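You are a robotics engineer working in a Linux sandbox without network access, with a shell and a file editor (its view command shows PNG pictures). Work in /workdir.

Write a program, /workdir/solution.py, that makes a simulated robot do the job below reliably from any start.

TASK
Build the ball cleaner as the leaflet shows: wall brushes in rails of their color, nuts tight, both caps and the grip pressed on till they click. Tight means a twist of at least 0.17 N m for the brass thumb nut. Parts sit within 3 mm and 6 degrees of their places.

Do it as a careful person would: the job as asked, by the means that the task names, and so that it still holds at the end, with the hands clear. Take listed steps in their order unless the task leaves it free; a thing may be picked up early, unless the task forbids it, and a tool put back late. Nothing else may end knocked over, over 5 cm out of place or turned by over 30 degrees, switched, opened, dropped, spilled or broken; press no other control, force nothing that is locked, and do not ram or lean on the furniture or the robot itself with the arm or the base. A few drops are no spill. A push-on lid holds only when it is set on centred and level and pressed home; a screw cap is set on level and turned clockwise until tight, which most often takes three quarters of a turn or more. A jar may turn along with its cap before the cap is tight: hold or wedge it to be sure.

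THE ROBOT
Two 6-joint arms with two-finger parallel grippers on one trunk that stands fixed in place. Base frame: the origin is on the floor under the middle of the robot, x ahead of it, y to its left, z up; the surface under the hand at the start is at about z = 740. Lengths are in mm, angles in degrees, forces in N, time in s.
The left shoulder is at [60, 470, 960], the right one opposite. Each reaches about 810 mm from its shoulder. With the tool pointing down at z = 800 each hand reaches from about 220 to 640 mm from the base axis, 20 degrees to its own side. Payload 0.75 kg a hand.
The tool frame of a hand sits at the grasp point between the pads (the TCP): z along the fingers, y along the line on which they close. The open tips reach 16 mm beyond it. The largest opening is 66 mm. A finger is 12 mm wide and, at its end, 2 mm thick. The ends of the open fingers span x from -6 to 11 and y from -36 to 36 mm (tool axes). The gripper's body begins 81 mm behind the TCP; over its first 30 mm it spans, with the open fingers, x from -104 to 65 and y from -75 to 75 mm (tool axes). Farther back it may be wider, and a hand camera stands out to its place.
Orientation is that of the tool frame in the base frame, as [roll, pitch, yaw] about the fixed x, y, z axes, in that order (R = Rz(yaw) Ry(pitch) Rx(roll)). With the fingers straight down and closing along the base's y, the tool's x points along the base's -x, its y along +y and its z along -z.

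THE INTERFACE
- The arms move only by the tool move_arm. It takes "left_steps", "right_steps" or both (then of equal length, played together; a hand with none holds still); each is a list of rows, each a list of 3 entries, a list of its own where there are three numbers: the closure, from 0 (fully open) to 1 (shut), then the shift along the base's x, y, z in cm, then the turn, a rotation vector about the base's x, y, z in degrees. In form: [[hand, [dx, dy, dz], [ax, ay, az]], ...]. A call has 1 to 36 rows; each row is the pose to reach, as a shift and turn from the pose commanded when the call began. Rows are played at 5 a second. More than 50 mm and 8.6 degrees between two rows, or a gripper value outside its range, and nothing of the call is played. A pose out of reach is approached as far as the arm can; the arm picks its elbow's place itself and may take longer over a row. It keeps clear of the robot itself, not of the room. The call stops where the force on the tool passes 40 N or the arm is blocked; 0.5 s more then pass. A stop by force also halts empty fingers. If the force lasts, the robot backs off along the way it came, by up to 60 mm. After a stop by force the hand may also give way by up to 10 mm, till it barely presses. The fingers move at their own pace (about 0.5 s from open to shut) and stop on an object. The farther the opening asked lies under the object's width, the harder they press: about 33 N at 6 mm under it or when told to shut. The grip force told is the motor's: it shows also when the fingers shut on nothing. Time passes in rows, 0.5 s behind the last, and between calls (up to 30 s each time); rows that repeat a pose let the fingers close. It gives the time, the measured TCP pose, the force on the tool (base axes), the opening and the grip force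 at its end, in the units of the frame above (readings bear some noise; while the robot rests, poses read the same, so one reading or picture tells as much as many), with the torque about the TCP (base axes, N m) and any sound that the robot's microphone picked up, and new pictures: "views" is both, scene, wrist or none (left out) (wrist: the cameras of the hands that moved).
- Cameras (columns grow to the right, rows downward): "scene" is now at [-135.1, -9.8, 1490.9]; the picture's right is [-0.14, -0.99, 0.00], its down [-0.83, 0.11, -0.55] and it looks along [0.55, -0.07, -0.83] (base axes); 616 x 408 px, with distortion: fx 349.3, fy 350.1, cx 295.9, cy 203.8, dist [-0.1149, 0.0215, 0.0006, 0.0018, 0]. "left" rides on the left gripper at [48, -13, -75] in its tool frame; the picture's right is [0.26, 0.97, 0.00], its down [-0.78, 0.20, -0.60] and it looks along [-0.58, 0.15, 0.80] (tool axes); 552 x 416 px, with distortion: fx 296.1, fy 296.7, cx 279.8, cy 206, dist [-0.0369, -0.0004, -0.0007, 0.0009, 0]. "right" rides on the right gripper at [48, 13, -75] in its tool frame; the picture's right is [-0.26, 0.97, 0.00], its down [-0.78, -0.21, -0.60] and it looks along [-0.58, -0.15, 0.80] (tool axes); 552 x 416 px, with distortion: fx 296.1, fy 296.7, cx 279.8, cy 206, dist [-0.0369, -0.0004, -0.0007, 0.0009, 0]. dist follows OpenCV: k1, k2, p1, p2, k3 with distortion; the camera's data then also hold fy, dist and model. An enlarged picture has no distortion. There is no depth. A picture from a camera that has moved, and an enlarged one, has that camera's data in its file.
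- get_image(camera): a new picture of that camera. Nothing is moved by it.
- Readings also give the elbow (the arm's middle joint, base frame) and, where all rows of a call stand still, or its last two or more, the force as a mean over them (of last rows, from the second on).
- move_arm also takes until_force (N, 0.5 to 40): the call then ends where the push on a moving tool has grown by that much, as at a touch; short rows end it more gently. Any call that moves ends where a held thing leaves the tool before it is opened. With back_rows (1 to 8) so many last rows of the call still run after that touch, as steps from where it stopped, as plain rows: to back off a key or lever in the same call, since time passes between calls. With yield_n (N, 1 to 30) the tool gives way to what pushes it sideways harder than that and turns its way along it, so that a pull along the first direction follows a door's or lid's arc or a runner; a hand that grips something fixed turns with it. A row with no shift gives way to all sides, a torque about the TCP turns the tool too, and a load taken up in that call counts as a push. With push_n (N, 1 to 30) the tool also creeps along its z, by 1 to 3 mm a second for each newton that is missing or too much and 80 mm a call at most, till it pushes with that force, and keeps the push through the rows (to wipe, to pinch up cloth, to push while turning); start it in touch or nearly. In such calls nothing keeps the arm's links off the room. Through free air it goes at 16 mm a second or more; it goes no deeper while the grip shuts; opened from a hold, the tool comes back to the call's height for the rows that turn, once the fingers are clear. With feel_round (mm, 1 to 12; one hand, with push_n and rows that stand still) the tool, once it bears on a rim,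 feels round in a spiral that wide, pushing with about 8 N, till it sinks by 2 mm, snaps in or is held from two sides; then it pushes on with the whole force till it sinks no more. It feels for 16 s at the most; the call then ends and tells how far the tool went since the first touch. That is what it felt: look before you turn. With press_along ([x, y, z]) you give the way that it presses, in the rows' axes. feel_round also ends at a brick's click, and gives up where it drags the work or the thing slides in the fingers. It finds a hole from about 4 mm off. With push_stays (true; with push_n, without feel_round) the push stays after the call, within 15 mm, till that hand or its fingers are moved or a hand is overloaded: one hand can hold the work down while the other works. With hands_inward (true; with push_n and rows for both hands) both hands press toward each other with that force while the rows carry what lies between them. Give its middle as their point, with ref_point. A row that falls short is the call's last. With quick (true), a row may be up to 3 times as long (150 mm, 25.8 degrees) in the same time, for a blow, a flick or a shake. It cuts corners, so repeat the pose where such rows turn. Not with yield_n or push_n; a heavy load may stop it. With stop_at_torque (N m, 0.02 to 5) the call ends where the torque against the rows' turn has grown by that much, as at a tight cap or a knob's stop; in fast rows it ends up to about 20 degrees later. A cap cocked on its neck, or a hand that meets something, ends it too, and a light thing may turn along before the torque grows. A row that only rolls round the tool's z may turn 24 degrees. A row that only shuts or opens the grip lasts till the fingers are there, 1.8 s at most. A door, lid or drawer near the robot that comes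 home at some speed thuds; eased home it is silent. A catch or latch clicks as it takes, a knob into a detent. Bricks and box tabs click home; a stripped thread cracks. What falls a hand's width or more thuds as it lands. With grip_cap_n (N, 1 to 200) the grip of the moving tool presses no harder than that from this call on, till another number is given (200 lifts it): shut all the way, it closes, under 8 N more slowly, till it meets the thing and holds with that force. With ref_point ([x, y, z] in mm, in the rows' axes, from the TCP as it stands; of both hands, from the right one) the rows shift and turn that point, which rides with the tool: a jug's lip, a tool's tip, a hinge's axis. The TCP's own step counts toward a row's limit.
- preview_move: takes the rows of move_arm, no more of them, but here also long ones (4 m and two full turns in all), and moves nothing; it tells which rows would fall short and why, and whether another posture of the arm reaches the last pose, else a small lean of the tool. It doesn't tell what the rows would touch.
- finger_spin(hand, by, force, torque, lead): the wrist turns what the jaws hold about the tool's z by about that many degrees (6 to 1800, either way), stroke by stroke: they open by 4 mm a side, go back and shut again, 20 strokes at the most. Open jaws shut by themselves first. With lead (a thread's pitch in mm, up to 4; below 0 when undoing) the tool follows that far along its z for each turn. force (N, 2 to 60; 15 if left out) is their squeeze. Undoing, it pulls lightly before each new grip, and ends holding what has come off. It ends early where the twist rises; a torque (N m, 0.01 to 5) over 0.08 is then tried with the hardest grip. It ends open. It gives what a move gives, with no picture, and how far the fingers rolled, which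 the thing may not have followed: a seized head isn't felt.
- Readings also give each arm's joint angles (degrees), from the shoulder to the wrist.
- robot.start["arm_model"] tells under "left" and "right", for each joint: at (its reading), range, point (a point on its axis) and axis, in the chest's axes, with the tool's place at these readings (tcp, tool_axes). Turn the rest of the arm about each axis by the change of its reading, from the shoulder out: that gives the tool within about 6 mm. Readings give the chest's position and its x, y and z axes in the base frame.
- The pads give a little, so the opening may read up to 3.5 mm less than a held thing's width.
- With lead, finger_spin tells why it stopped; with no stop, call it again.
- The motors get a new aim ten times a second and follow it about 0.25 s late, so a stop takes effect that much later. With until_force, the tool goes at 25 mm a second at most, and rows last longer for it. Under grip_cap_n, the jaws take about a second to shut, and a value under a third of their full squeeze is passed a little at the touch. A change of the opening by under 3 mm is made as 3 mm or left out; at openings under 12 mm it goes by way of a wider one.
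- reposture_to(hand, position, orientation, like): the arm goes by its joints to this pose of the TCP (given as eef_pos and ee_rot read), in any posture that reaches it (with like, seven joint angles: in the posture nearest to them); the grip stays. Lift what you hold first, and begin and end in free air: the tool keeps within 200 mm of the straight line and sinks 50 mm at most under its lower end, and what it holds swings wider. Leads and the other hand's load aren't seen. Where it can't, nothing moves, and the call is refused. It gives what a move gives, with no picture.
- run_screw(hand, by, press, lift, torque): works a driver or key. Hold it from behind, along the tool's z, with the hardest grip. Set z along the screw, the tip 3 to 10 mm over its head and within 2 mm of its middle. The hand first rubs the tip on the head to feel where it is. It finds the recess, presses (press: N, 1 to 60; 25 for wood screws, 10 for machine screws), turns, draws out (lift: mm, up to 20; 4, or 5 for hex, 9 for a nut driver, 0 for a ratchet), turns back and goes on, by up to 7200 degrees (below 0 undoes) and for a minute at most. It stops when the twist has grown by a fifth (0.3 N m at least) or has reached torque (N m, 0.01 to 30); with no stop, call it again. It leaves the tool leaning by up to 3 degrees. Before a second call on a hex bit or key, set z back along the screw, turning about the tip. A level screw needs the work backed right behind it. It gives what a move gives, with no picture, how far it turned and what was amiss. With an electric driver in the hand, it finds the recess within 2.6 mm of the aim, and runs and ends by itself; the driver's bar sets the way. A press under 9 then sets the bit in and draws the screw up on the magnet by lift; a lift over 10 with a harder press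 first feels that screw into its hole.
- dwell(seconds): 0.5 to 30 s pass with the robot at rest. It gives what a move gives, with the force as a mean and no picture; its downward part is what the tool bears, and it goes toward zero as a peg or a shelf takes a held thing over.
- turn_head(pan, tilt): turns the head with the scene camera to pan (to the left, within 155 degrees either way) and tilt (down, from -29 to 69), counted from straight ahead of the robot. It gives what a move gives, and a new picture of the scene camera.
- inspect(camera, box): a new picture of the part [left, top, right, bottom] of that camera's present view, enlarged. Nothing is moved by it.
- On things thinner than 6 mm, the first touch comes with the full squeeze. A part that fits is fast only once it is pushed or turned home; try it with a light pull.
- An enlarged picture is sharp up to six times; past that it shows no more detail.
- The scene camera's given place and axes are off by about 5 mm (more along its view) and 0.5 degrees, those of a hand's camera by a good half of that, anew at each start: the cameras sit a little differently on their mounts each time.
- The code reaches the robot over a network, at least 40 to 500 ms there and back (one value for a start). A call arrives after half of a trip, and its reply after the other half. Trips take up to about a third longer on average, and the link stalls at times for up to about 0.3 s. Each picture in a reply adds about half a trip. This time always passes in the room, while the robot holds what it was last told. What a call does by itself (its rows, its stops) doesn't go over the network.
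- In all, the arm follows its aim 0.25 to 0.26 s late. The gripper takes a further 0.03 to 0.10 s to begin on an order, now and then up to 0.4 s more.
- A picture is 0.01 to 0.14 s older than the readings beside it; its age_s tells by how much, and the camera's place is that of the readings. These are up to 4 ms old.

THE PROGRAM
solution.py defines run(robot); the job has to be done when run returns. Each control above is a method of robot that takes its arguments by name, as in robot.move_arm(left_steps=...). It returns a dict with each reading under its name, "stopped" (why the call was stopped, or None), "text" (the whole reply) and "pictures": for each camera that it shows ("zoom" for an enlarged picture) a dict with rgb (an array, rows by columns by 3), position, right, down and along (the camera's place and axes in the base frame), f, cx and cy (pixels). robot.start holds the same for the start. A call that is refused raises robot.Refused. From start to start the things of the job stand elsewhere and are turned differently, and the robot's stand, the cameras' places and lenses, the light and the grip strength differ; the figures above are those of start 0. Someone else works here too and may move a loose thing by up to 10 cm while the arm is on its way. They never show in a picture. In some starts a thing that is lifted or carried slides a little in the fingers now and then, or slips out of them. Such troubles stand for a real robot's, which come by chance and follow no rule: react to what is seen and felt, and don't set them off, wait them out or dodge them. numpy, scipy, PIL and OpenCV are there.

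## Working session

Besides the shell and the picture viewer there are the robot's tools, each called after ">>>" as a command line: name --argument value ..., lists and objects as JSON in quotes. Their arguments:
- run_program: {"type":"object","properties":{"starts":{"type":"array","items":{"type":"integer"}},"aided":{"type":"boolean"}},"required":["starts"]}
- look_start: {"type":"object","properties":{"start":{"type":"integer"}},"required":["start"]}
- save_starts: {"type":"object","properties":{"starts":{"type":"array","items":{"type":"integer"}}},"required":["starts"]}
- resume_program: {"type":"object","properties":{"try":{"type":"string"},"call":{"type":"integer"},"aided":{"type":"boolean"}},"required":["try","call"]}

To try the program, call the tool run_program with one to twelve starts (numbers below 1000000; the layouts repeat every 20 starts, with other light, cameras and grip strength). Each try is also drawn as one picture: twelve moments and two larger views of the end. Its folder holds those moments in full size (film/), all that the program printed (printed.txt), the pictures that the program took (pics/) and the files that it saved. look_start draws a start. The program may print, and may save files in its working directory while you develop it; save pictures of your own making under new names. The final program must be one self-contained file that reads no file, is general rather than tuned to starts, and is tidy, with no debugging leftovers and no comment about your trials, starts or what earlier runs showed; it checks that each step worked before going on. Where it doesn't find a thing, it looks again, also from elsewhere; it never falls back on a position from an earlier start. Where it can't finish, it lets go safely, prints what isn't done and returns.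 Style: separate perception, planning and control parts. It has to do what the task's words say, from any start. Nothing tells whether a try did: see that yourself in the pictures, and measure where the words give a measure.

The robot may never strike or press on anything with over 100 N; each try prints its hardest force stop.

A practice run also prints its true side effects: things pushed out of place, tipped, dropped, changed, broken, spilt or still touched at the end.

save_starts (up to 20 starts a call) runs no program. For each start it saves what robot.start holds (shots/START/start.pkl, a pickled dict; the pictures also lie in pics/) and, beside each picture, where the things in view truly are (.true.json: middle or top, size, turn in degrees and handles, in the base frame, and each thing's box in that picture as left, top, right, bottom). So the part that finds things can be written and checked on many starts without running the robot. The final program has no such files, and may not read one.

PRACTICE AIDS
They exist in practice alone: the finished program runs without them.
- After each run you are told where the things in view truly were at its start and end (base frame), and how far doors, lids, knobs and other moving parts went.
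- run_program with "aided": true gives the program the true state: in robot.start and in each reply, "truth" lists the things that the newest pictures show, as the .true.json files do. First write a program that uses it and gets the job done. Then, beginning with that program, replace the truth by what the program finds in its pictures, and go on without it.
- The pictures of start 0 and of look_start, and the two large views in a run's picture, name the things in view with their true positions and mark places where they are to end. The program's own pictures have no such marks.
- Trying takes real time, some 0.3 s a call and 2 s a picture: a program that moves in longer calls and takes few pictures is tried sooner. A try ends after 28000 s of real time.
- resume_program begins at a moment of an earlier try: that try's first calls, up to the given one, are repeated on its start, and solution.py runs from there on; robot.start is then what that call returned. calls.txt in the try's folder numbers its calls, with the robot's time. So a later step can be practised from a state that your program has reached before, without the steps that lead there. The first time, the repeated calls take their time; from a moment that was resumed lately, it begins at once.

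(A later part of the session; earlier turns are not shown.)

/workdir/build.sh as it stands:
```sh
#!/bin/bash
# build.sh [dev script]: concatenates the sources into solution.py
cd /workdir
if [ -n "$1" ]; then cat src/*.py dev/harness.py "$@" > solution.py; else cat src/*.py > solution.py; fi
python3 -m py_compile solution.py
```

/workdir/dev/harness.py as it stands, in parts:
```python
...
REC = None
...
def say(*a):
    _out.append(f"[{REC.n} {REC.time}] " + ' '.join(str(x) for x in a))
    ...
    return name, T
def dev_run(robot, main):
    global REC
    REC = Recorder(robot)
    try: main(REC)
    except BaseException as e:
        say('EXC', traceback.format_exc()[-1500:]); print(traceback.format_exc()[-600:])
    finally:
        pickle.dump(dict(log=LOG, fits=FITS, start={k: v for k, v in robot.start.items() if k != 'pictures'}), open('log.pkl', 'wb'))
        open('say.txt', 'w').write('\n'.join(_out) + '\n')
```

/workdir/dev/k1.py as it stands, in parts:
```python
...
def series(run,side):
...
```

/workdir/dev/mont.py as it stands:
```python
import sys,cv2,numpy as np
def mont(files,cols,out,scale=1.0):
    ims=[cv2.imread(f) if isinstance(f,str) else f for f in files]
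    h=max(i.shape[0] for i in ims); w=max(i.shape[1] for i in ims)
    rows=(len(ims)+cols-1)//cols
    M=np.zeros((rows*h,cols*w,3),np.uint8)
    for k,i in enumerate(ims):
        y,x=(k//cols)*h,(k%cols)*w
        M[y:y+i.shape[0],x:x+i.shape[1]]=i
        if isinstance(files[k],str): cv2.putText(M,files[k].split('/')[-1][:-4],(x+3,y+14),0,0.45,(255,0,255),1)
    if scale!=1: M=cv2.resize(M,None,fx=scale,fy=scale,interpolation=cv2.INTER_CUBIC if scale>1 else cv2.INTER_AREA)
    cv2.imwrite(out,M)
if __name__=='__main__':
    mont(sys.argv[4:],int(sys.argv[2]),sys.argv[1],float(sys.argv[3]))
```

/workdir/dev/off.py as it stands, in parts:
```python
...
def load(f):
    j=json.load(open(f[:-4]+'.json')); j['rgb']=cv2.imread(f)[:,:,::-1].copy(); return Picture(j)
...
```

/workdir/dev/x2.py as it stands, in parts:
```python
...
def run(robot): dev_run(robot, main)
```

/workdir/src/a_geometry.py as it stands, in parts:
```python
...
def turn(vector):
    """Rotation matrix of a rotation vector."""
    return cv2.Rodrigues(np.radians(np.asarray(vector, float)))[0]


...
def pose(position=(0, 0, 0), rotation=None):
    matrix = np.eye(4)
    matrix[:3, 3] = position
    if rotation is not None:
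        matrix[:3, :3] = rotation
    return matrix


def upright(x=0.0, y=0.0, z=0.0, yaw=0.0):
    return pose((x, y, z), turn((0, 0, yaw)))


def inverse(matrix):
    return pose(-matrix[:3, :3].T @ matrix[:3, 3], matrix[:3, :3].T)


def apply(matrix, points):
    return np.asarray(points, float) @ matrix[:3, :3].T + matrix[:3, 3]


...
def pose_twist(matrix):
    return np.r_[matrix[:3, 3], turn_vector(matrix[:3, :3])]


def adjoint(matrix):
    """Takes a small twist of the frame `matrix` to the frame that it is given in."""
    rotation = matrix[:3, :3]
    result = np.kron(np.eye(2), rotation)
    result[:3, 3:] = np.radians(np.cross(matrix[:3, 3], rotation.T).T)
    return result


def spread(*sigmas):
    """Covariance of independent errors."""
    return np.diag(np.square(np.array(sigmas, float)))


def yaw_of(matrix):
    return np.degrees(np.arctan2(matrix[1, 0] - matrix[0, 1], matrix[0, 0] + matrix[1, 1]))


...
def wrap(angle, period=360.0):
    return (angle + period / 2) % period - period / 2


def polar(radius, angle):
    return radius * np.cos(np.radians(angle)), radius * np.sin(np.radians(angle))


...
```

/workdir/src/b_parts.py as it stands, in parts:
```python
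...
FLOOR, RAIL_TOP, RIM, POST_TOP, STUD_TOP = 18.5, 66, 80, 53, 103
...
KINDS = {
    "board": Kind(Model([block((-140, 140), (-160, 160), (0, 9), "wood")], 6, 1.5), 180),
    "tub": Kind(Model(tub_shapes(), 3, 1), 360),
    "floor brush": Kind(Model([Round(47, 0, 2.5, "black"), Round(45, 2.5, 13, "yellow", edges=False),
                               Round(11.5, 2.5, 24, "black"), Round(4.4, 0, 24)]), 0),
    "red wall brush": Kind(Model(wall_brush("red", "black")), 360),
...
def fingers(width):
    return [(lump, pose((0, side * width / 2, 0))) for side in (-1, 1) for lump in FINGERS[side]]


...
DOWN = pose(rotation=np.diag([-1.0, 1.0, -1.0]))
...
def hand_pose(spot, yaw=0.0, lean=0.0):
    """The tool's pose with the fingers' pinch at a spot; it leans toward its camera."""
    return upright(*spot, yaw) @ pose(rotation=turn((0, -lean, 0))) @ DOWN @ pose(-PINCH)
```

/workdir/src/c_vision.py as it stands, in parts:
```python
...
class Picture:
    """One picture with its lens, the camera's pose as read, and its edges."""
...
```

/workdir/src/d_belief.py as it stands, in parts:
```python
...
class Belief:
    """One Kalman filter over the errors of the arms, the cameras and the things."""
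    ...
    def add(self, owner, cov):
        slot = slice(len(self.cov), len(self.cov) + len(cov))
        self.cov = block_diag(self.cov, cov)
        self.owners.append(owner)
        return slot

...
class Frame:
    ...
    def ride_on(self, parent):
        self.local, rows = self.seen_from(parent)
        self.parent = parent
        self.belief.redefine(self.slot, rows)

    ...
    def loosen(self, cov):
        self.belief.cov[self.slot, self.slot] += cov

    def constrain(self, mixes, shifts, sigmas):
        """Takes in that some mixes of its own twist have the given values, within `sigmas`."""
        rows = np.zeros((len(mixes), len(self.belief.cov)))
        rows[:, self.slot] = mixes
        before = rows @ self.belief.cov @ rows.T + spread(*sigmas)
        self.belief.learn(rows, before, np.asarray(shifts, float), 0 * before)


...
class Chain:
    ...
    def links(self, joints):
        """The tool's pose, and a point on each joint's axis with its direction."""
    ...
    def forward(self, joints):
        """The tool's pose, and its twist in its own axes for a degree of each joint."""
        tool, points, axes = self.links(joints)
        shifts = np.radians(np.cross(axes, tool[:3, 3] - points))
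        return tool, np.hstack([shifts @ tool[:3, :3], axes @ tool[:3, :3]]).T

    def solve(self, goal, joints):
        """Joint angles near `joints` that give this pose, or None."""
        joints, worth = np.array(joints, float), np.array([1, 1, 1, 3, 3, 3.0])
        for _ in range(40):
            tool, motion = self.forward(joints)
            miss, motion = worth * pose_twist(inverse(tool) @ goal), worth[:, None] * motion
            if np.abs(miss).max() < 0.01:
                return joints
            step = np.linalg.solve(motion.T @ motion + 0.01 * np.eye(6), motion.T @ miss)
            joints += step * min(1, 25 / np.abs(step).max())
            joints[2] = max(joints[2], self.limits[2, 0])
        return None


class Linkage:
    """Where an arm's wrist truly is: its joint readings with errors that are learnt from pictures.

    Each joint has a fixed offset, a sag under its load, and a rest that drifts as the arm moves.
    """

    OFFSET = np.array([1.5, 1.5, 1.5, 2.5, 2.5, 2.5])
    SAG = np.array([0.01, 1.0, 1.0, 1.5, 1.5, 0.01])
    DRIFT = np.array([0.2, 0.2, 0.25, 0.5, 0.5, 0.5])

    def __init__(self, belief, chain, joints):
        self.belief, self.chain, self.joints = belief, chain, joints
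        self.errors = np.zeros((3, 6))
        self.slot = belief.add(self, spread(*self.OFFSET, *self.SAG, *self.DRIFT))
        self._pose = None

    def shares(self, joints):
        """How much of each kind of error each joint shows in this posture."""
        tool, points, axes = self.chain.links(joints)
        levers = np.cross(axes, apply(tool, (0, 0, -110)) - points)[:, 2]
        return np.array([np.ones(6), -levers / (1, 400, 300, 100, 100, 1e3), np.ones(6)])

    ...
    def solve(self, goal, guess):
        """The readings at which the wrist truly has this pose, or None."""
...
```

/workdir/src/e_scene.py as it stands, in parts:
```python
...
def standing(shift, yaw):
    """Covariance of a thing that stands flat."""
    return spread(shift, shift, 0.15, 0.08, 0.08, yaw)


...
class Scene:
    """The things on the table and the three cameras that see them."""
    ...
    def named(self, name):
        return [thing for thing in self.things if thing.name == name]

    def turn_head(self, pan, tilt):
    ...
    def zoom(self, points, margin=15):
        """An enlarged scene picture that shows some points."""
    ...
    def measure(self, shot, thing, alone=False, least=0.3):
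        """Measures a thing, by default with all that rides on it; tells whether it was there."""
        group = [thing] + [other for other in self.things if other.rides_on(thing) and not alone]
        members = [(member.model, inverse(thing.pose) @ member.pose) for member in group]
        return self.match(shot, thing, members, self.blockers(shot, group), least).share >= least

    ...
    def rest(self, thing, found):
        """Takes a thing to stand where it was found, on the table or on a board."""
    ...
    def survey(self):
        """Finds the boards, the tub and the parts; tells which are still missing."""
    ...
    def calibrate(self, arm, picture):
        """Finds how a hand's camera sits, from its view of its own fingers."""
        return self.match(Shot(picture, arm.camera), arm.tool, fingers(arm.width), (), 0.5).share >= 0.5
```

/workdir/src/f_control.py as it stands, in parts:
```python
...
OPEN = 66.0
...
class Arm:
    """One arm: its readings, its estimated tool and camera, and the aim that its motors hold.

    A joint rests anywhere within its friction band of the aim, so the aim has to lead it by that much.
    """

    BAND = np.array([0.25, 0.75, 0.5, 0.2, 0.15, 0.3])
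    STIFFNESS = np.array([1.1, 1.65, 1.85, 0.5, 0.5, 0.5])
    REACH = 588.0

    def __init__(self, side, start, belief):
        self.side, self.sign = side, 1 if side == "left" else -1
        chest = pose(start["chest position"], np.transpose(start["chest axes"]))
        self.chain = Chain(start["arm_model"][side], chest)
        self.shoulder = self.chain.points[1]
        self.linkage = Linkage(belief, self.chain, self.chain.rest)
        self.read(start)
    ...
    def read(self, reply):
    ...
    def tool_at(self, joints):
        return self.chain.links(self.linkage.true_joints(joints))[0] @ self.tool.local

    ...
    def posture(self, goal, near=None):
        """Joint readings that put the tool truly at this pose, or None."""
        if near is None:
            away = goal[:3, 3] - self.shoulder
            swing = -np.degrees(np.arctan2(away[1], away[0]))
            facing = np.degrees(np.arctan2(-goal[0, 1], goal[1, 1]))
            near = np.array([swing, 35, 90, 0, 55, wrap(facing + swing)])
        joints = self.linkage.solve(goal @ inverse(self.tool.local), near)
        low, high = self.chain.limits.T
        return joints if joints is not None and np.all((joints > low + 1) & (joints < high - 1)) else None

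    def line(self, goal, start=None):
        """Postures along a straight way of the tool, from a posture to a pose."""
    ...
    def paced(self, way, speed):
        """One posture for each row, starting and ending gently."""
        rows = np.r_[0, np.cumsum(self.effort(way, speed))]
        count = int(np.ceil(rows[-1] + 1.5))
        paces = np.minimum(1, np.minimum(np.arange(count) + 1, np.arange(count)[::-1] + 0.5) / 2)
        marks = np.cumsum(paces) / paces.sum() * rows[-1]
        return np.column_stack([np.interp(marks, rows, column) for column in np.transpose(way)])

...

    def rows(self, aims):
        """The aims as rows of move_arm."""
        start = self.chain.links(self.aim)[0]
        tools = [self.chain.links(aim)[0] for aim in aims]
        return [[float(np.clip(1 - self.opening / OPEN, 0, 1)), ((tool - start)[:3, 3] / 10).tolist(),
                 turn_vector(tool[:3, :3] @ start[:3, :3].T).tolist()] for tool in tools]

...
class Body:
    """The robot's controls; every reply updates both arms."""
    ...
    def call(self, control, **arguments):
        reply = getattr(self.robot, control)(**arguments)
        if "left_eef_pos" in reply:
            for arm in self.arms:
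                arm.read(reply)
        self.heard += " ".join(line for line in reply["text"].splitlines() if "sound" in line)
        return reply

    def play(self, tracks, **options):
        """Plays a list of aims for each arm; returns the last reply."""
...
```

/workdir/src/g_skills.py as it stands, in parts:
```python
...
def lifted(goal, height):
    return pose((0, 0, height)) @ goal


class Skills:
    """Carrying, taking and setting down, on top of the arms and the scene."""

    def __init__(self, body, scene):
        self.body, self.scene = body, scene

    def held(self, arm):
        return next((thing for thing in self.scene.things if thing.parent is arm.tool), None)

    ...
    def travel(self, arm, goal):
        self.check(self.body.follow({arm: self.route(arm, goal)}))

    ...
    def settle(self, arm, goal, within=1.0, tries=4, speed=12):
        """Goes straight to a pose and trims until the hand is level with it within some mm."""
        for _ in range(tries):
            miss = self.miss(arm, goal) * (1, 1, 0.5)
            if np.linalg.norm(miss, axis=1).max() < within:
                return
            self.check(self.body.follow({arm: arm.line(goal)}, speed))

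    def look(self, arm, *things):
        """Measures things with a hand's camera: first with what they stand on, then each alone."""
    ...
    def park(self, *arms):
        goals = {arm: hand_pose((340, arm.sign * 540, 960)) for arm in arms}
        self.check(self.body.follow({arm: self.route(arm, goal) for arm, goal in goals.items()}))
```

```bash
cd /workdir; cat > dev/k3.py <<'EOF'
__name__='x'; exec(open('dev/k1.py').read())
for run,side in(('008_start0','left'),('008_start0','right'),('008_start2','left'),('008_start2','right')):
    ch,T0,q0,S=series(run,side); S=[s for s in S if not(side=='left' and 14<=s['n']<=21)]
    Q=np.array([s['q'] for s in S]); W=np.array([s['w'] for s in S]); mv=np.diff(np.vstack([q0,Q]),axis=0)
    def tau(q,w,back):
        tool,points,axes=ch.links(q); return np.r_[np.cross(axes,apply(tool,(0,0,-back))-points)[:3]@w[:3]/1000,axes[3:]@w[3:]]
    small=np.abs(mv).max(1)<8
    for back in(0,100,200):
        T=np.array([tau(q,w,back) for q,w in zip(Q,W)])
        out=[]
        for j in range(6 if back==200 else 3):
            ok=small&(np.abs(mv[:,j])>.25); v=T[ok,j]*np.sign(mv[ok,j]); out.append(f'{v.mean():.2f}±{v.std():.2f}({ok.sum()})')
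        print(run,side,back,*out)
    if run[-1]=='0' and side=='left':
        for s,t,m in list(zip(S,T,mv))[20:46]: print(s['n'],'moved',m.round(1),'tau',t.round(2))
EOF
python3 dev/k3.py
```

```text
008_start0 left 0 -0.43±0.26(5) 0.32±0.93(11) -1.79±0.93(19)
008_start0 left 100 -0.44±0.25(5) -0.43±0.54(11) -1.17±0.52(19)
008_start0 left 200 -0.45±0.25(5) -1.18±0.43(11) -0.55±0.26(19) -0.03±0.04(9) -0.04±0.07(19) -0.04±0.04(12)
47 moved [ 0.   0.3 -0.2 -0.1 -0.4  0.2] tau [-0.27 -0.55  1.09 -0.06 -0.09 -0.07]
48 moved [0.  0.  0.6 0.1 0.3 0.3] tau [-0.02  1.89  0.22 -0.09 -0.06 -0.08]
49 moved [ 0.  -0.1 -0.7  0.  -0.7 -0.2] tau [-0.49  1.41  0.75 -0.03 -0.07  0.06]
51 moved [-0.6  0.3 -0.6 -0.   1.  -0.8] tau [ 0.88 -1.08  0.32  0.09 -0.01  0.1 ]
52 moved [-0.2  0.5 -0.6  0.   0.4 -0.1] tau [-0.15 -1.11  0.73  0.02 -0.07 -0.03]
53 moved [-0.   0.1  0.1  0.  -0.2 -0. ] tau [-0.25  1.99 -0.06 -0.03 -0.05 -0.07]
54 moved [ 0.1 -0.  -0.1 -0.   0.1  0.2] tau [-0.72  1.87  0.05  0.06  0.1  -0.06]
56 moved [ 0.8 -1.1  1.6 -0.1 -0.9  0.7] tau [-0.35  1.7  -0.58  0.02  0.08 -0.05]
57 moved [-0.   0.1 -0.4  0.1  0.4 -0.2] tau [ 0.52 -0.9   0.69 -0.02 -0.04 -0.03]
58 moved [-0.   0.2  0.7 -0.1 -0.5  0.1] tau [ 0.28 -0.27 -0.47  0.07  0.1   0.  ]
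59 moved [ 0.  -0.  -1.   0.3  0.6  0.2] tau [ 0.04  1.84  0.54  0.    0.09 -0.07]
61 moved [-0.4 -1.9  4.5 -0.5 -2.3 -0.8] tau [ 0.12  2.01 -0.56 -0.03  0.01  0.03]
62 moved [ 0.1  0.1 -0.9  0.5  0.8  0.5] tau [-0.54 -0.96  0.66 -0.04 -0.09 -0.02]
63 moved [-0.   0.1  0.8 -0.3 -0.7 -0.4] tau [-0.05 -0.59 -0.65  0.08  0.13  0.1 ]
64 moved [ 0.   0.1 -1.3  0.3  1.1  0.2] tau [-0.09  0.5   0.63 -0.03  0.06 -0.08]
66 moved [ 0.2  1.4 -1.8 -0.2  0.1  0.3] tau [-0.46 -0.78  0.8   0.03 -0.1  -0.05]
67 moved [ 0.2  0.3 -0.7 -0.   0.7  0.3] tau [-0.28 -0.97  0.71 -0.02 -0.09 -0.03]
69 moved [-76.5 -55.1  55.5   1.2   0.2 -83. ] tau [ 0.21  1.07 -0.51 -0.04  0.06  0.05]
008_start0 right 0 -0.40±0.41(6) 0.47±0.52(10) -2.23±0.65(18)
008_start0 right 100 -0.41±0.37(6) -0.38±0.45(10) -1.41±0.35(18)
008_start0 right 200 -0.42±0.34(6) -1.23±0.61(10) -0.60±0.17(18) -0.06±0.02(11) -0.06±0.06(13) -0.07±0.02(7)
008_start2 left 0 -0.87±1.62(8) 0.18±1.11(12) -2.18±1.09(19)
008_start2 left 100 -0.85±1.55(8) -0.47±0.59(12) -1.45±0.67(19)
008_start2 left 200 -0.83±1.47(8) -1.12±0.38(12) -0.71±0.35(19) -0.05±0.07(13) -0.07±0.06(16) -0.06±0.03(11)
008_start2 right 0 -0.20±0.36(5) 0.19±1.01(10) -2.48±0.62(14)
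008_start2 right 100 -0.20±0.36(5) -0.64±0.59(10) -1.61±0.34(14)
008_start2 right 200 -0.20±0.37(5) -1.47±0.41(10) -0.74±0.27(14) -0.03±0.03(13) -0.06±0.05(14) -0.07±0.02(7)
```

```bash
cd /workdir; cat > dev/k4.py <<'EOF'
__name__='x'; exec(open('dev/k1.py').read())
for run,side in(('008_start0','left'),('008_start0','right'),('008_start2','left'),('008_start2','right')):
    ch,T0,q0,S=series(run,side); S=[s for s in S if not(side=='left' and 14<=s['n']<=21)]
    def lever(q):
        tool,points,axes=ch.links(q); return -np.cross(axes,apply(tool,(0,0,-110))-points)[:,2]
    def tau(q,w):
        tool,points,axes=ch.links(q); return np.r_[np.cross(axes,apply(tool,(0,0,-200))-points)[:3]@w[:3]/1000,axes[3:]@w[3:]]
    TAU=np.array([tau(s['q'],s['w']) for s in S]); LV=np.array([lever(s['q']) for s in S])/100
    def dq(x): return np.array([s['q']-ch.solve(pose(T0[:3,3]+x[:3]+s['dp'],s['dR']@turn(x[3:])@DOWN[:3,:3]),s['q']) for s in S])
    def res(x,show=False):
        D=dq(x); r=[]
        for j in range(6):
            A=np.c_[TAU[:,j],LV[:,j],np.ones(len(S))] if j in(1,2,3,4) else np.c_[TAU[:,j],np.ones(len(S))]
            c=np.linalg.lstsq(A,D[:,j],rcond=None)[0]; r.append(D[:,j]-A@c)
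            if show: print('  J',j,'coef',c.round(2),'res',r[-1].std().round(2),end=';')
        return np.concatenate(r+[x[3:]*.5,(x[:3]-[1,0,9])*.1])
    x=least_squares(res,np.r_[1,0,9.,0,0,0],jac=lambda x:np.column_stack([(res(x+.3*e)-res(x-.3*e))/.6 for e in np.eye(6)]),max_nfev=4).x
    print(run,side,x); r=res(x,True)[:-6].reshape(6,-1).T; print()
    if side=='left' and run[-1]=='0':
        for s,e,l in zip(S,r,LV): print(s['n'],e.round(1),s['q'].round(0))
EOF
python3 dev/k4.py
```

```text
008_start0 left [ 2.15 -0.86  9.53 -0.14 -0.17 -0.  ]
  J 0 coef [0.4  0.08] res 0.21;  J 1 coef [ 0.6   0.32 -0.6 ] res 0.19;  J 2 coef [ 0.7  -0.39  1.62] res 0.33;  J 3 coef [1.22 1.62 0.03] res 0.16;  J 4 coef [1.02 1.63 0.02] res 0.26;  J 5 coef [ 4.87 -0.04] res 0.17;
1 [ 0.4  0.1  0.1 -0.3  0.3  0.1] [-14. -10. 118.   1.  73. -15.]
6 [ 0.   0.1  0.2 -0.1 -0.2  0. ] [ 46.  45.  58.  13.  68. -51.]
8 [-0.1  0.2  0.4  0.1  0.  -0.1] [ 47.  48.  57.  11.  64. -50.]
9 [-0.  -0.   0.2 -0.1 -0.1  0.1] [ 47.  48.  57.  12.  63. -50.]
11 [ 0.3 -0.1  0.3  0.3 -0.1  0.2] [ 47.  50.  59.  12.  60. -51.]
12 [-0.3  0.4 -0.2  0.3  0.3 -0.2] [ 47.  50.  58.  12.  61. -50.]
13 [-0.3  0.  -0.5 -0.2  0.2  0.3] [ 47.  50.  58.  12.  60. -50.]
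23 [-0.  -0.   0.4  0.2 -0.3 -0.3] [64. 44. 54. -2. 82. 70.]
25 [-0.3  0.  -0.1  0.1  0.1 -0.5] [ 72.  38.  70. -26.  67.  87.]
27 [ 0.4 -0.2  0.2 -0.3 -0.  -0.1] [63. 43. 44.  1. 92. 10.]
29 [ 0.2  0.1 -0.3  0.   0.1 -0.1] [61. 31. 80. -3. 48.  8.]
31 [-0.4 -0.1 -0.  -0.2 -0.1  0.3] [ 63.  44.  55.   1.  81. -60.]
33 [-0.3 -0.  -0.1 -0.1  0.1  0. ] [  63.   43.   57.    1.   80. -131.]
35 [-0.1 -0.3  0.   0.1  0.2  0. ] [  57.   51.   42.   13.   99. -135.]
37 [-0.   0.2  0.1 -0.2  0.1 -0.1] [ 64.  46.  53.  -2.  83. -30.]
39 [ 0.3  0.  -0.   0.1  0.1  0.3] [ 63.  45.  52.  -1.  85. 129.]
40 [ 0.1  0.2 -0.2  0.1  0.1 -0.1] [ 63.  45.  52.  -1.  85. 130.]
42 [-0.3  0.1 -0.   0.   0.   0.2] [ 68.  48.  50. -15.  94. 134.]
44 [-0.   0.1 -0.   0.  -0.   0.2] [62. 44. 56.  1. 80. 69.]
46 [-0.1  0.6 -0.4  0.3  0.6 -0. ] [63. 45. 61. -0. 73. 69.]
47 [-0.2  0.1 -0.9  0.1  0.6 -0.1] [63. 45. 60. -0. 73. 69.]
48 [-0.1  0.1 -0.8  0.   0.4  0.1] [63. 45. 61. -0. 73. 70.]
49 [ 0.1  0.3 -0.3 -0.1  0.1  0.1] [63. 45. 60. -0. 72. 69.]
51 [-0.  -0.   0.4 -0.1 -0.3 -0.1] [62. 45. 60. -0. 73. 69.]
52 [ 0.3  0.  -0.1  0.  -0.   0.1] [62. 46. 59. -0. 74. 69.]
53 [-0.2 -0.2 -0.4  0.1  0.2  0. ] [62. 46. 59. -0. 73. 69.]
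54 [ 0.   0.1 -0.1 -0.  -0.   0.1] [62. 46. 59. -0. 73. 69.]
56 [-0.1 -0.   0.1 -0.1 -0.1 -0. ] [63. 45. 61. -0. 73. 69.]
57 [ 0.1 -0.  -0.2 -0.1  0.   0. ] [63. 45. 60. -0. 73. 69.]
58 [ 0.2 -0.2 -0.  -0.1 -0.  -0.3] [63. 45. 61. -0. 72. 69.]
59 [ 0.  -0.1 -0.   0.1 -0.1  0.1] [63. 45. 60.  0. 73. 70.]
61 [ 0.2 -0.3  0.3  0.2 -0.2  0. ] [63. 43. 64. -1. 71. 69.]
62 [ 0.  -0.   0.1 -0.  -0.1 -0.1] [63. 43. 64. -0. 72. 69.]
63 [ 0.3 -0.2  0.5  0.1 -0.5 -0.2] [63. 43. 64. -0. 71. 69.]
64 [ 0.1 -0.1  0.1 -0.1 -0.1  0.1] [63. 43. 63. -0. 72. 69.]
66 [-0.1 -0.4  0.5  0.2 -0.6 -0.1] [63. 45. 61. -0. 72. 69.]
67 [-0.1 -0.3  0.6 -0.3 -0.6  0. ] [63. 45. 61. -0. 73. 70.]
69 [ 0.2 -0.1  0.  -0.1  0.  -0. ] [-13. -10. 116.   1.  73. -13.]
008_start0 right [ 1.28  0.52 10.56  0.12 -0.13 -0.  ]
  J 0 coef [0.47 0.1 ] res 0.22;  J 1 coef [ 0.59  0.26 -0.41] res 0.21;  J 2 coef [ 0.69 -0.36  1.85] res 0.27;  J 3 coef [ 1.22  1.42 -0.09] res 0.14;  J 4 coef [ 1.01  1.12 -0.28] res 0.26;  J 5 coef [ 4.37 -0.15] res 0.2;
008_start2 left [ 1.92 -0.75  6.59  0.03 -0.03  0.01]
  J 0 coef [0.87 0.17] res 0.31;  J 1 coef [ 0.51  0.21 -0.23] res 0.18;  J 2 coef [ 0.54 -0.52  1.96] res 0.2;  J 3 coef [ 4.16  0.48 -0.01] res 0.28;  J 4 coef [1.22 0.91 0.18] res 0.21;  J 5 coef [ 4.02 -0.06] res 0.22;
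008_start2 right [ 1.91 -0.33  9.6   0.03 -0.22 -0.  ]
  J 0 coef [0.4  0.09] res 0.28;  J 1 coef [ 0.55  0.24 -0.14] res 0.24;  J 2 coef [ 0.74  0.76 -1.57] res 0.29;  J 3 coef [1.9  1.54 0.14] res 0.15;  J 4 coef [ 1.85  1.46 -0.26] res 0.25;  J 5 coef [ 4.16 -0.16] res 0.14;
```

```bash
cd /workdir; ls runs/008_start0 | tr '\n' ' '; python3 dev/mont.py /tmp/a.png 2 0.7 runs/008_start0/o_010_left.jpg runs/008_start0/o_034_left.jpg runs/008_start0/o_050_left.jpg runs/008_start0/o_110_scene.jpg
```

```text
calls.txt film film.png log.pkl o_000_left.jpg o_000_right.jpg o_002_scene.jpg o_003_scene.jpg o_004_scene.jpg o_005_scene.jpg o_007_left.jpg o_010_left.jpg o_022_left.jpg o_024_left.jpg o_026_left.jpg o_028_left.jpg o_030_left.jpg o_032_left.jpg o_034_left.jpg o_036_left.jpg o_038_left.jpg o_041_left.jpg o_043_left.jpg o_045_left.jpg o_050_left.jpg o_055_left.jpg o_060_left.jpg o_065_left.jpg o_068_left.jpg o_071_right.jpg o_073_right.jpg o_075_right.jpg o_077_right.jpg o_079_right.jpg o_081_right.jpg o_083_right.jpg o_088_right.jpg o_093_right.jpg o_098_right.jpg o_103_right.jpg o_108_right.jpg o_110_scene.jpg pics printed.txt say.txt solution.py 
```

View /tmp/a.png

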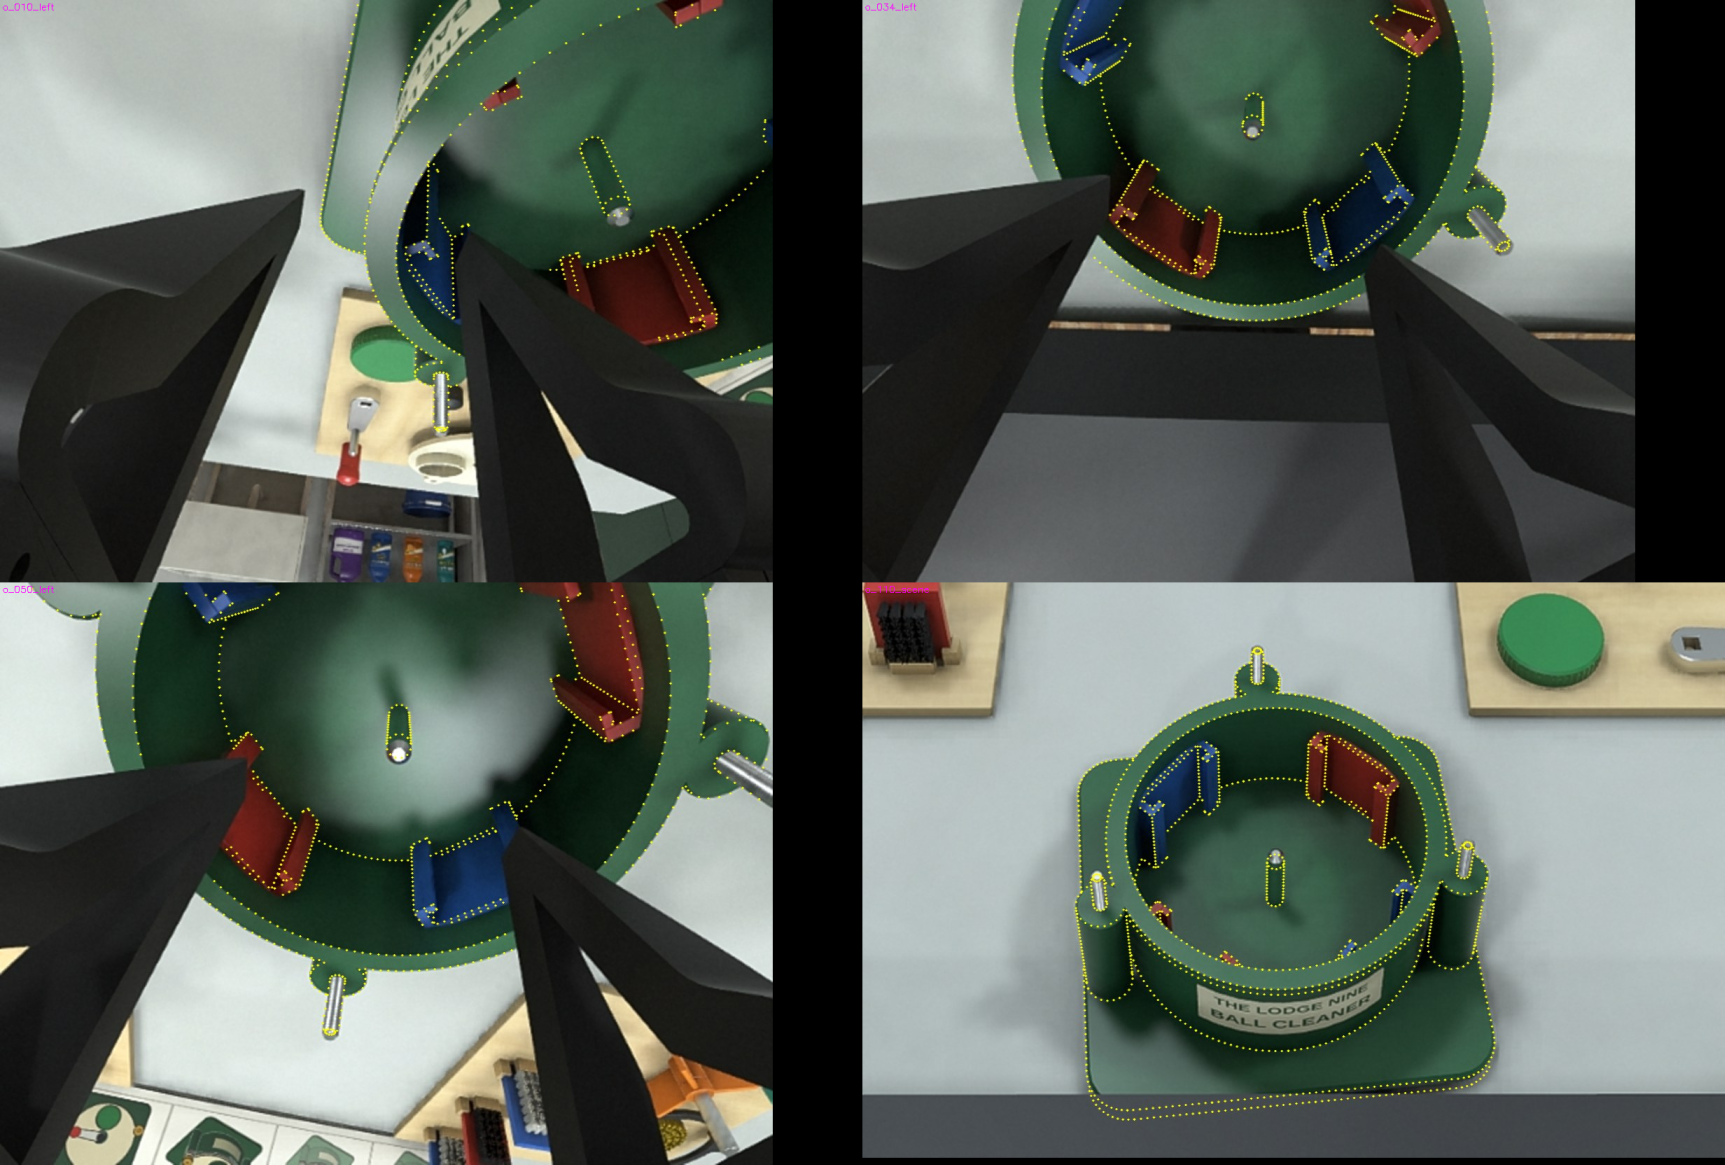

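```bash
cd /workdir; python3 - <<'EOF'
p='/workdir/src/d_belief.py'; s=open(p).read()
s=s.replace('''    def solve(self, goal, joints):
        """Joint angles near''','''    def levers(self, joints):
        """The lever with which the hand's weight turns each joint."""
        tool, points, axes = self.links(joints)
        return -np.cross(axes, apply(tool, (0, 0, -110)) - points)[:, 2]

    def guess(self, goal):
        """An elbow-up posture from which to solve for a pose."""
        def bearing(tool):
            away = apply(tool, (0, 0, -200)) - self.points[0]
            return np.degrees(np.arctan2(away[1], away[0]))

        swing = self.rest[0] + wrap(bearing(goal) - bearing(self.tool)) * self.axes[0, 2]
        joints = np.array([swing, 35, 90, 0, 55, 0])
        tool, motion = self.forward(joints)
        joints[5] = yaw_of(inverse(tool) @ goal) * motion[5, 5]
        return joints

    def solve(self, goal, joints):
        """Joint angles near''',1)
s=s.replace('''        tool, points, axes = self.chain.links(joints)
        levers = np.cross(axes, apply(tool, (0, 0, -110)) - points)[:, 2]
        return np.array([np.ones(6), -levers / (1, 400, 300, 100, 100, 1e3), np.ones(6)])''','''        return np.array([np.ones(6), self.chain.levers(joints) / (400, 400, 300, 100, 100, 100), np.ones(6)])''',1)
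s=s.replace("DRIFT = np.array([0.2, 0.2, 0.25, 0.5, 0.5, 0.5])","DRIFT = np.array([0.15, 0.15, 0.2, 0.35, 0.35, 0.35])")
open(p,'w').write(s)

p='/workdir/src/f_control.py'; s=open(p).read()
s=s.replace('''    A joint rests anywhere within its friction band of the aim, so the aim has to lead it by that much.
    """

    BAND = np.array([0.25, 0.75, 0.5, 0.2, 0.15, 0.3])
    STIFFNESS = np.array([1.1, 1.65, 1.85, 0.5, 0.5, 0.5])
''','''    A joint sags from its aim and rests anywhere within a friction band, so the aim has to lead it.
    """

    BAND = np.array([0.28, 0.72, 0.32, 0.15, 0.15, 0.27])
    SAG = np.array([0, 0.23, 0.2, 1.3, 1.3, 0]) / 100
    STIFFNESS = np.array([1.5, 2.0, 2.0, 0.45, 0.45, 0.25])
''',1)
s=s.replace('''        if near is None:
            away = goal[:3, 3] - self.shoulder
            swing = -np.degrees(np.arctan2(away[1], away[0]))
            facing = np.degrees(np.arctan2(-goal[0, 1], goal[1, 1]))
            near = np.array([swing, 35, 90, 0, 55, wrap(facing + swing)])
        joints = self.linkage.solve(goal @ inverse(self.tool.local), near)
''','''        joints = self.linkage.solve(goal @ inverse(self.tool.local), self.chain.guess(goal) if near is None else near)
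        if near is None and joints is not None:
            joints[5] = wrap(joints[5])
''',1)
s=s.replace('''        start = self.chain.links(self.aim)[0]
        tools = [self.chain.links(aim)[0] for aim in aims]
''','''        start, *tools = (self.chain.links(aim - self.SAG * self.chain.levers(aim))[0] for aim in [self.aim, *aims])
''',1)
s=s.replace('''    def rows(self, aims):''','''    def straining(self, force):
        """How far the aim must lie beyond the joints to push with a force."""
        tool, points, axes = self.chain.links(self.joints)
        return np.cross(axes, tool[:3, 3] - points) @ force / 1000 / self.STIFFNESS

    def slack(self):
        """How far the aim lies from the joints, as the force reading tells."""
        points, axes = self.chain.links(self.joints)[1:]
        torques = np.r_[np.cross(axes, points[4] - points)[:3] @ self.force / 1000, axes[3:] @ self.torque]
        return -torques / self.STIFFNESS

    def rows(self, aims):''',1)
open(p,'w').write(s)

p='/workdir/src/g_skills.py'; s=open(p).read()
s=s.replace('''class Skills:''','''class Grasp(namedtuple("Grasp", "spot yaw lean width flat")):
    """How a part is held, in its own frame; `flat` faces also fix its turn in the fingers."""

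    @property
    def frame(self):
        return upright(*self.spot, self.yaw)

    @property
    def tool(self):
        return hand_pose(self.spot, self.yaw, self.lean)


class Skills:''',1)
s=s.rstrip('\n')+'''

    def take(self, arm, part, grasp, free):
        """Takes a part and lifts it straight up by `free`, off what holds it."""
        arm.opening = min(OPEN, grasp.width + 18)
        above = min(part.model.high[2] - grasp.spot[2], 14) + 12
        self.travel(arm, lifted(part.pose @ grasp.tool, above + 25))
        self.look(arm, part)
        self.settle(arm, lifted(part.pose @ grasp.tool, above), 2.5)
        self.look(arm, part)
        self.settle(arm, part.pose @ grasp.tool, 1.3)
        self.body.grip({arm: 0})
        self.attach(arm, part, grasp)
        self.settle(arm, lifted(arm.tool.pose, free), 6, 1)
        self.look(arm, part)

    def attach(self, arm, part, grasp):
        """Takes a part to ride on the hand, centred and squared by the fingers."""
        part.ride_on(arm.tool)
        to_part = adjoint(grasp.frame)
        part.loosen(to_part @ spread(0.5, 3, 0.5, 3, 1, 3 if grasp.flat else 1) @ to_part.T)
        off = pose_twist(inverse(grasp.frame) @ grasp.tool @ part.local @ grasp.frame)
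        fixed = [1, 3, 5] if grasp.flat else [1, 3]
        part.constrain(adjoint(inverse(grasp.frame))[fixed], -off[fixed], [0.25, 0.7, 1.0][:len(fixed)])

    def insert(self, arm, part, base, seat, entry, leave):
        """Brings a held part over its seat on `base`, and lowers it from `entry` to `leave` above it."""
        def goal(height):
            return lifted(base.pose @ seat, height) @ inverse(part.local)

        self.travel(arm, goal(entry + 20))
        self.look(arm, base, part)
        self.settle(arm, goal(entry + 5), 1.5)
        self.look(arm, base, part)
        self.settle(arm, goal(entry + 4), 0.7)
        self.body.follow({arm: arm.line(goal(leave - 4))}, 5, free=False)
        return (inverse(base.pose @ seat) @ part.pose)[2, 3]

    def release(self, arm, part, base, seat, rise):
        self.body.grip({arm: arm.width + 8})
        part.put(base, seat, spread(0.5, 0.5, 2, 1, 1, 2))
        self.settle(arm, lifted(arm.tool.pose, rise), 6, 1)
        self.look(arm, part)


'''
open(p,'w').write(s)
EOF
cat > dev/common.py <<'EOF'
_follow = Body.follow
def follow(self, ways, speed=32, free=True, **o):
    q0 = {a: a.joints for a in ways}
    r = _follow(self, ways, speed, free, **o)
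    for a, w in ways.items():
        say(f"move {a.side[0]} dq {(w[-1]-q0[a]).round(1)} err {(a.joints - w[-1]).round(2)} mm {(a.tool.pose - a.tool_at(w[-1]))[:3,3].round(1)} F {a.force}" + ('' if free else ' CONTACT'))
    return r
Body.follow = follow
_grip = Body.grip
def grip(self, openings, **o):
    r = _grip(self, openings, **o)
    for a in openings: say('grip', a.side, a.opening, '->', a.width, a.squeeze, a.force)
    return r
Body.grip = grip
def checkpoint(name, state):
    body = state[0]; robot = body.robot; body.robot = None
    for k in KINDS.values(): k.model._keep, k.model._cells = k.model._cells, None
    scene = state[1]; ov = scene.overview
    snap = dict(n=REC.n + OFFSET, cov=scene.belief.cov, white=scene.white, overview={k: v for k, v in vars(ov).items() if k in ('focal', 'centre', 'dist', 'read', 'size')},
        owners=[dict(kind=type(o).__name__, name=getattr(o, 'name', None), local=getattr(o, 'local', None), parent=scene.belief.owners.index(o.parent) if getattr(o, 'parent', None) else None, errors=getattr(o, 'errors', None), joints=getattr(o, 'joints', None), extra={k: v for k, v in vars(o).items() if k in ('seated', 'home')}) for o in scene.belief.owners],
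        arms=[dict(aim=a.aim, opening=a.opening, chain=dict(vars(a.chain))) for a in body.arms])
    for k in KINDS.values(): k.model._cells = k.model._keep
    pickle.dump(snap, open(f'ck_{name}.pkl', 'wb')); body.robot = robot
    say('CHECKPOINT', name, 'call', snap['n'])
OFFSET = 0
def restore(robot, path):
    global OFFSET
    snap = pickle.load(open(path, 'rb')); OFFSET = snap['n']
    st0 = pickle.load(open('/workdir/shots/0/start.pkl', 'rb'))
    robot.start = {**st0, **{k: v for k, v in robot.start.items() if k != 'pictures'}}
    belief = Belief(); body = Body(robot, belief); scene = Scene(body, belief)
    for o in snap['owners'][len(belief.owners):]: scene.add(o['name'], None, np.eye(4), np.eye(6))
    for a, d in zip(body.arms, snap['arms']): vars(a.chain).update(d['chain']); a.read(robot.start); a.aim, a.opening = d['aim'], d['opening']
    for o, d in zip(belief.owners, snap['owners']):
        if d['kind'] == 'Linkage': o.errors = d['errors']; o._pose = None
        else: o.local = d['local']; o.parent = belief.owners[d['parent']] if d['parent'] is not None else None; vars(o).update(d['extra'])
    belief.cov = snap['cov']; scene.white = snap['white']; scene.overview = Picture.__new__(Picture); vars(scene.overview).update(snap['overview'])
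    return body, scene
EOF
cat > dev/x3.py <<'EOF'
def put(sk, arm, part, grasp, free, seat, entry, leave, rise=30):
    tub = sk.scene.named('tub')[0]
    say('=====', part.name)
    sk.take(arm, part, grasp, free)
    say('in hand', pose_twist(grasp.tool @ part.local))
    h = sk.insert(arm, part, tub, seat, entry, leave); say('height', h, pose_twist(inverse(tub.pose @ seat) @ part.pose))
    if h > leave + 3:
        r = sk.body.call('move_arm', **{arm.side + '_steps': arm.rows([arm.aim] * 3)}, push_n=5, feel_round=4, press_along=[0, 0, -1])
        say('felt', pose_twist(inverse(tub.pose @ seat) @ part.pose), arm.force, arm.slack()); arm.aim = arm.joints + arm.slack()
    sk.look(arm, tub, part); say('seen', pose_twist(inverse(tub.pose @ seat) @ part.pose))
    sk.release(arm, part, tub, seat, rise); say('released', pose_twist(inverse(seat) @ part.local))
    checkpoint(part.name.replace(' ', '_'), (sk.body, sk.scene))
def main(robot):
    belief = Belief(); body = Body(robot, belief); scene = Scene(body, belief); sk = Skills(body, scene)
    for arm in body.arms: scene.calibrate(arm, Picture(robot.start['pictures'][arm.side]))
    sk.park(*body.arms)
    scene.turn_head(0, 46)
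    say('missing', scene.survey())
    tub = scene.named('tub')[0]; arm = body.left
    grasp = hand_pose((-74.5, 0, 68), -90, 15)
    arm.opening = 40
    sk.travel(arm, lifted(tub.pose @ grasp, 60)); sk.look(arm, tub)
    sk.settle(arm, lifted(tub.pose @ grasp, 25), 2); sk.look(arm, tub)
    sk.settle(arm, tub.pose @ grasp, 1.5)
    body.grip({arm: 0})
    goal = upright(320, -10, scene.table.pose[2, 3], 5) @ grasp
    body.follow({arm: arm.line(goal)}, 14, free=False)
    lag = 0.8 * (arm.aim - arm.joints)
    body.play({arm: [q + lag for q in arm.paced(arm.line(goal), 8)]}); say('drag', (arm.tool.pose - goal)[:3, 3], arm.force, lag, arm.slack())
    body.play({arm: list(np.linspace(arm.aim, arm.joints, 4))}); say('relax', (arm.tool.pose - goal)[:3, 3], arm.force, arm.aim - arm.joints, arm.slack())
    body.grip({arm: 40})
    tub.put(scene.table, upright(*(arm.tool.pose @ inverse(grasp))[:2, 3], 0, 5), standing(10, 8))
    sk.settle(arm, lifted(arm.tool.pose, 40), 6, 1); sk.look(arm, tub); say('tub', tub.pose[:3, 3], yaw_of(tub.pose))
    checkpoint('drag', (body, scene))
    fb = scene.named('floor brush')[0]
    put(sk, arm, fb, Grasp((0, 0, 20), -yaw_of(fb.pose) - 10, 0, 23, False), 30, upright(0, 0, FLOOR, -yaw_of(fb.pose) - 10 + 60), POST_TOP - FLOOR, 0, 60)
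    walls = sorted(scene.named('red wall brush') + scene.named('blue wall brush'), key=lambda t: t.pose[0, 3])
    for part, angle, lean in zip(walls, (-225, -135, -45, 45), (18, 18, 18, 33)):
        put(sk, arm, part, Grasp((-1, 0, 55), 0, lean, 40, True), 22, upright(*polar(62.75, angle), FLOOR, angle), RAIL_TOP - FLOOR, 10)
    put(sk, arm, scene.named('rotor')[0], Grasp((0, 0, 60), -60, 0, 12, False), 25, upright(0, 0, FLOOR + 24), POST_TOP - FLOOR - 24, 0, 45)
    sk.park(arm); scene.measure(scene.zoom(tub.corners), tub)
def run(robot): dev_run(robot, main)
EOF
sed -i 's/^def dev_run/exec(open("\/workdir\/dev\/common.py").read()) if 0 else None\ndef dev_run/' dev/harness.py; sed -i '/if 0 else None/d' dev/harness.py; sed -i 's#dev/harness.py "$@"#dev/harness.py dev/common.py "$@"#' build.sh; ./build.sh dev/x3.py
```

```text
(no output)
```

>>> run_program --starts '[0,2]'

```text
start 0: the program ran to its end; ended at 278 s after 157 calls; force stops 0; side effects: none; picture: runs/009_start0/film.png
truly, at the start (base frame, mm): ball cleaner tub middle [515.0, 11.0, 791.0], turned -94.0 degrees; round floor brush middle [605.0, 362.0, 761.0], turned -90.0 degrees; red wall brush middle [460.0, 185.0, 779.0], turned -90.0 degrees; red wall brush middle [600.0, 185.0, 779.0], turned -90.0 degrees; blue wall brush middle [530.0, 185.0, 779.0], turned -90.0 degrees; blue wall brush middle [670.0, 185.0, 779.0], turned -90.0 degrees; paddle rotor middle [473.0, 291.0, 793.0], turned -30.0 degrees; seal ring middle [615.0, 362.0, 763.0], turned -90.0 degrees; teal bushing middle [472.0, 405.0, 758.0], turned -90.0 degrees; ball cleaner lid middle [615.0, -342.0, 769.0], turned -90.0 degrees; crank arm middle [465.0, -275.0, 767.0], turned -90.0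 degrees; brass thumb nut middle [675.0, -155.0, 757.0], turned -90.0 degrees; brass thumb nut middle [610.0, -155.0, 757.0], turned -90.0 degrees; brass thumb nut middle [545.0, -155.0, 757.0], turned -90.0 degrees; green port cap middle [472.0, -168.0, 755.0], turned -90.0 degrees; black shaft cap middle [530.0, -218.0, 757.0], turned -90.0 degrees
truly, at the end (base frame, mm): ball cleaner tub middle [339.0, -3.0, 791.0], turned -81.0 degrees; round floor brush middle [337.0, -3.0, 768.0], turned -32.0 degrees; red wall brush middle [291.0, 31.0, 786.0], turned 53.0 degrees; red wall brush middle [383.0, -38.0, 786.0], turned -126.0 degrees; blue wall brush middle [303.0, -50.0, 786.0], turned 144.0 degrees; blue wall brush middle [372.0, 43.0, 786.0], turned -36.0 degrees; paddle rotor middle [327.0, -4.0, 824.0], turned -81.0 degrees; seal ring middle [613.0, 362.0, 763.0], turned -91.0 degrees; teal bushing middle [470.0, 406.0, 758.0], turned -91.0 degrees; ball cleaner lid middle [615.0, -342.0, 769.0], turned -90.0 degrees; crank arm middle [465.0, -275.0, 767.0], turned -90.0 degrees; brass thumb nut middle [675.0, -155.0, 757.0], turned -90.0 degrees; brass thumb nut middle [610.0, -155.0, 757.0], turned -90.0 degrees; brass thumb nut middle [545.0, -155.0, 757.0], turned -90.0 degrees; green port cap middle [472.0, -168.0, 755.0], turned -90.0 degrees; black shaft cap middle [530.0, -218.0, 757.0], turned -90.0 degrees

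start 2: the program ran to its end; ended at 251 s after 148 calls; force stops 0; side effects: none; picture: runs/009_start2/film.png
truly, at the start (base frame, mm): ball cleaner tub middle [500.0, -2.0, 791.0], turned -90.0 degrees; round floor brush middle [589.0, 373.0, 761.0], turned -89.0 degrees; red wall brush middle [448.0, 192.0, 779.0], turned -89.0 degrees; red wall brush middle [588.0, 196.0, 779.0], turned -89.0 degrees; blue wall brush middle [518.0, 194.0, 779.0], turned -89.0 degrees; blue wall brush middle [658.0, 198.0, 779.0], turned -89.0 degrees; paddle rotor middle [459.0, 299.0, 793.0], turned -29.0 degrees; seal ring middle [599.0, 373.0, 763.0], turned -89.0 degrees; teal bushing middle [455.0, 412.0, 758.0], turned -89.0 degrees; ball cleaner lid middle [615.0, -342.0, 769.0], turned -90.0 degrees; crank arm middle [465.0, -275.0, 767.0], turned -90.0 degrees; brass thumb nut middle [675.0, -155.0, 757.0], turned -90.0 degrees; brass thumb nut middle [610.0, -155.0, 757.0], turned -90.0 degrees; brass thumb nut middle [545.0, -155.0, 757.0], turned -90.0 degrees; green port cap middle [472.0, -168.0, 755.0], turned -90.0 degrees; black shaft cap middle [530.0, -218.0, 757.0], turned -90.0 degrees
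truly, at the end (base frame, mm): ball cleaner tub middle [333.0, 1.0, 791.0], turned -82.0 degrees; round floor brush middle [330.0, 1.0, 768.0], turned -32.0 degrees; red wall brush middle [284.0, 35.0, 786.0], turned 53.0 degrees; red wall brush middle [377.0, -34.0, 786.0], turned -127.0 degrees; blue wall brush middle [296.0, -46.0, 786.0], turned 143.0 degrees; blue wall brush middle [343.0, 32.0, 777.0], turned -90.0 degrees; paddle rotor middle [320.0, -1.0, 826.0], turned -91.0 degrees; seal ring middle [597.0, 375.0, 763.0], turned -89.0 degrees; teal bushing middle [453.0, 415.0, 758.0], turned -89.0 degrees; ball cleaner lid middle [615.0, -342.0, 769.0], turned -90.0 degrees; crank arm middle [465.0, -275.0, 767.0], turned -90.0 degrees; brass thumb nut middle [675.0, -155.0, 757.0], turned -90.0 degrees; brass thumb nut middle [610.0, -155.0, 757.0], turned -90.0 degrees; brass thumb nut middle [545.0, -155.0, 757.0], turned -90.0 degrees; green port cap middle [472.0, -168.0, 755.0], turned -90.0 degrees; black shaft cap middle [530.0, -218.0, 757.0], turned -90.0 degrees
```

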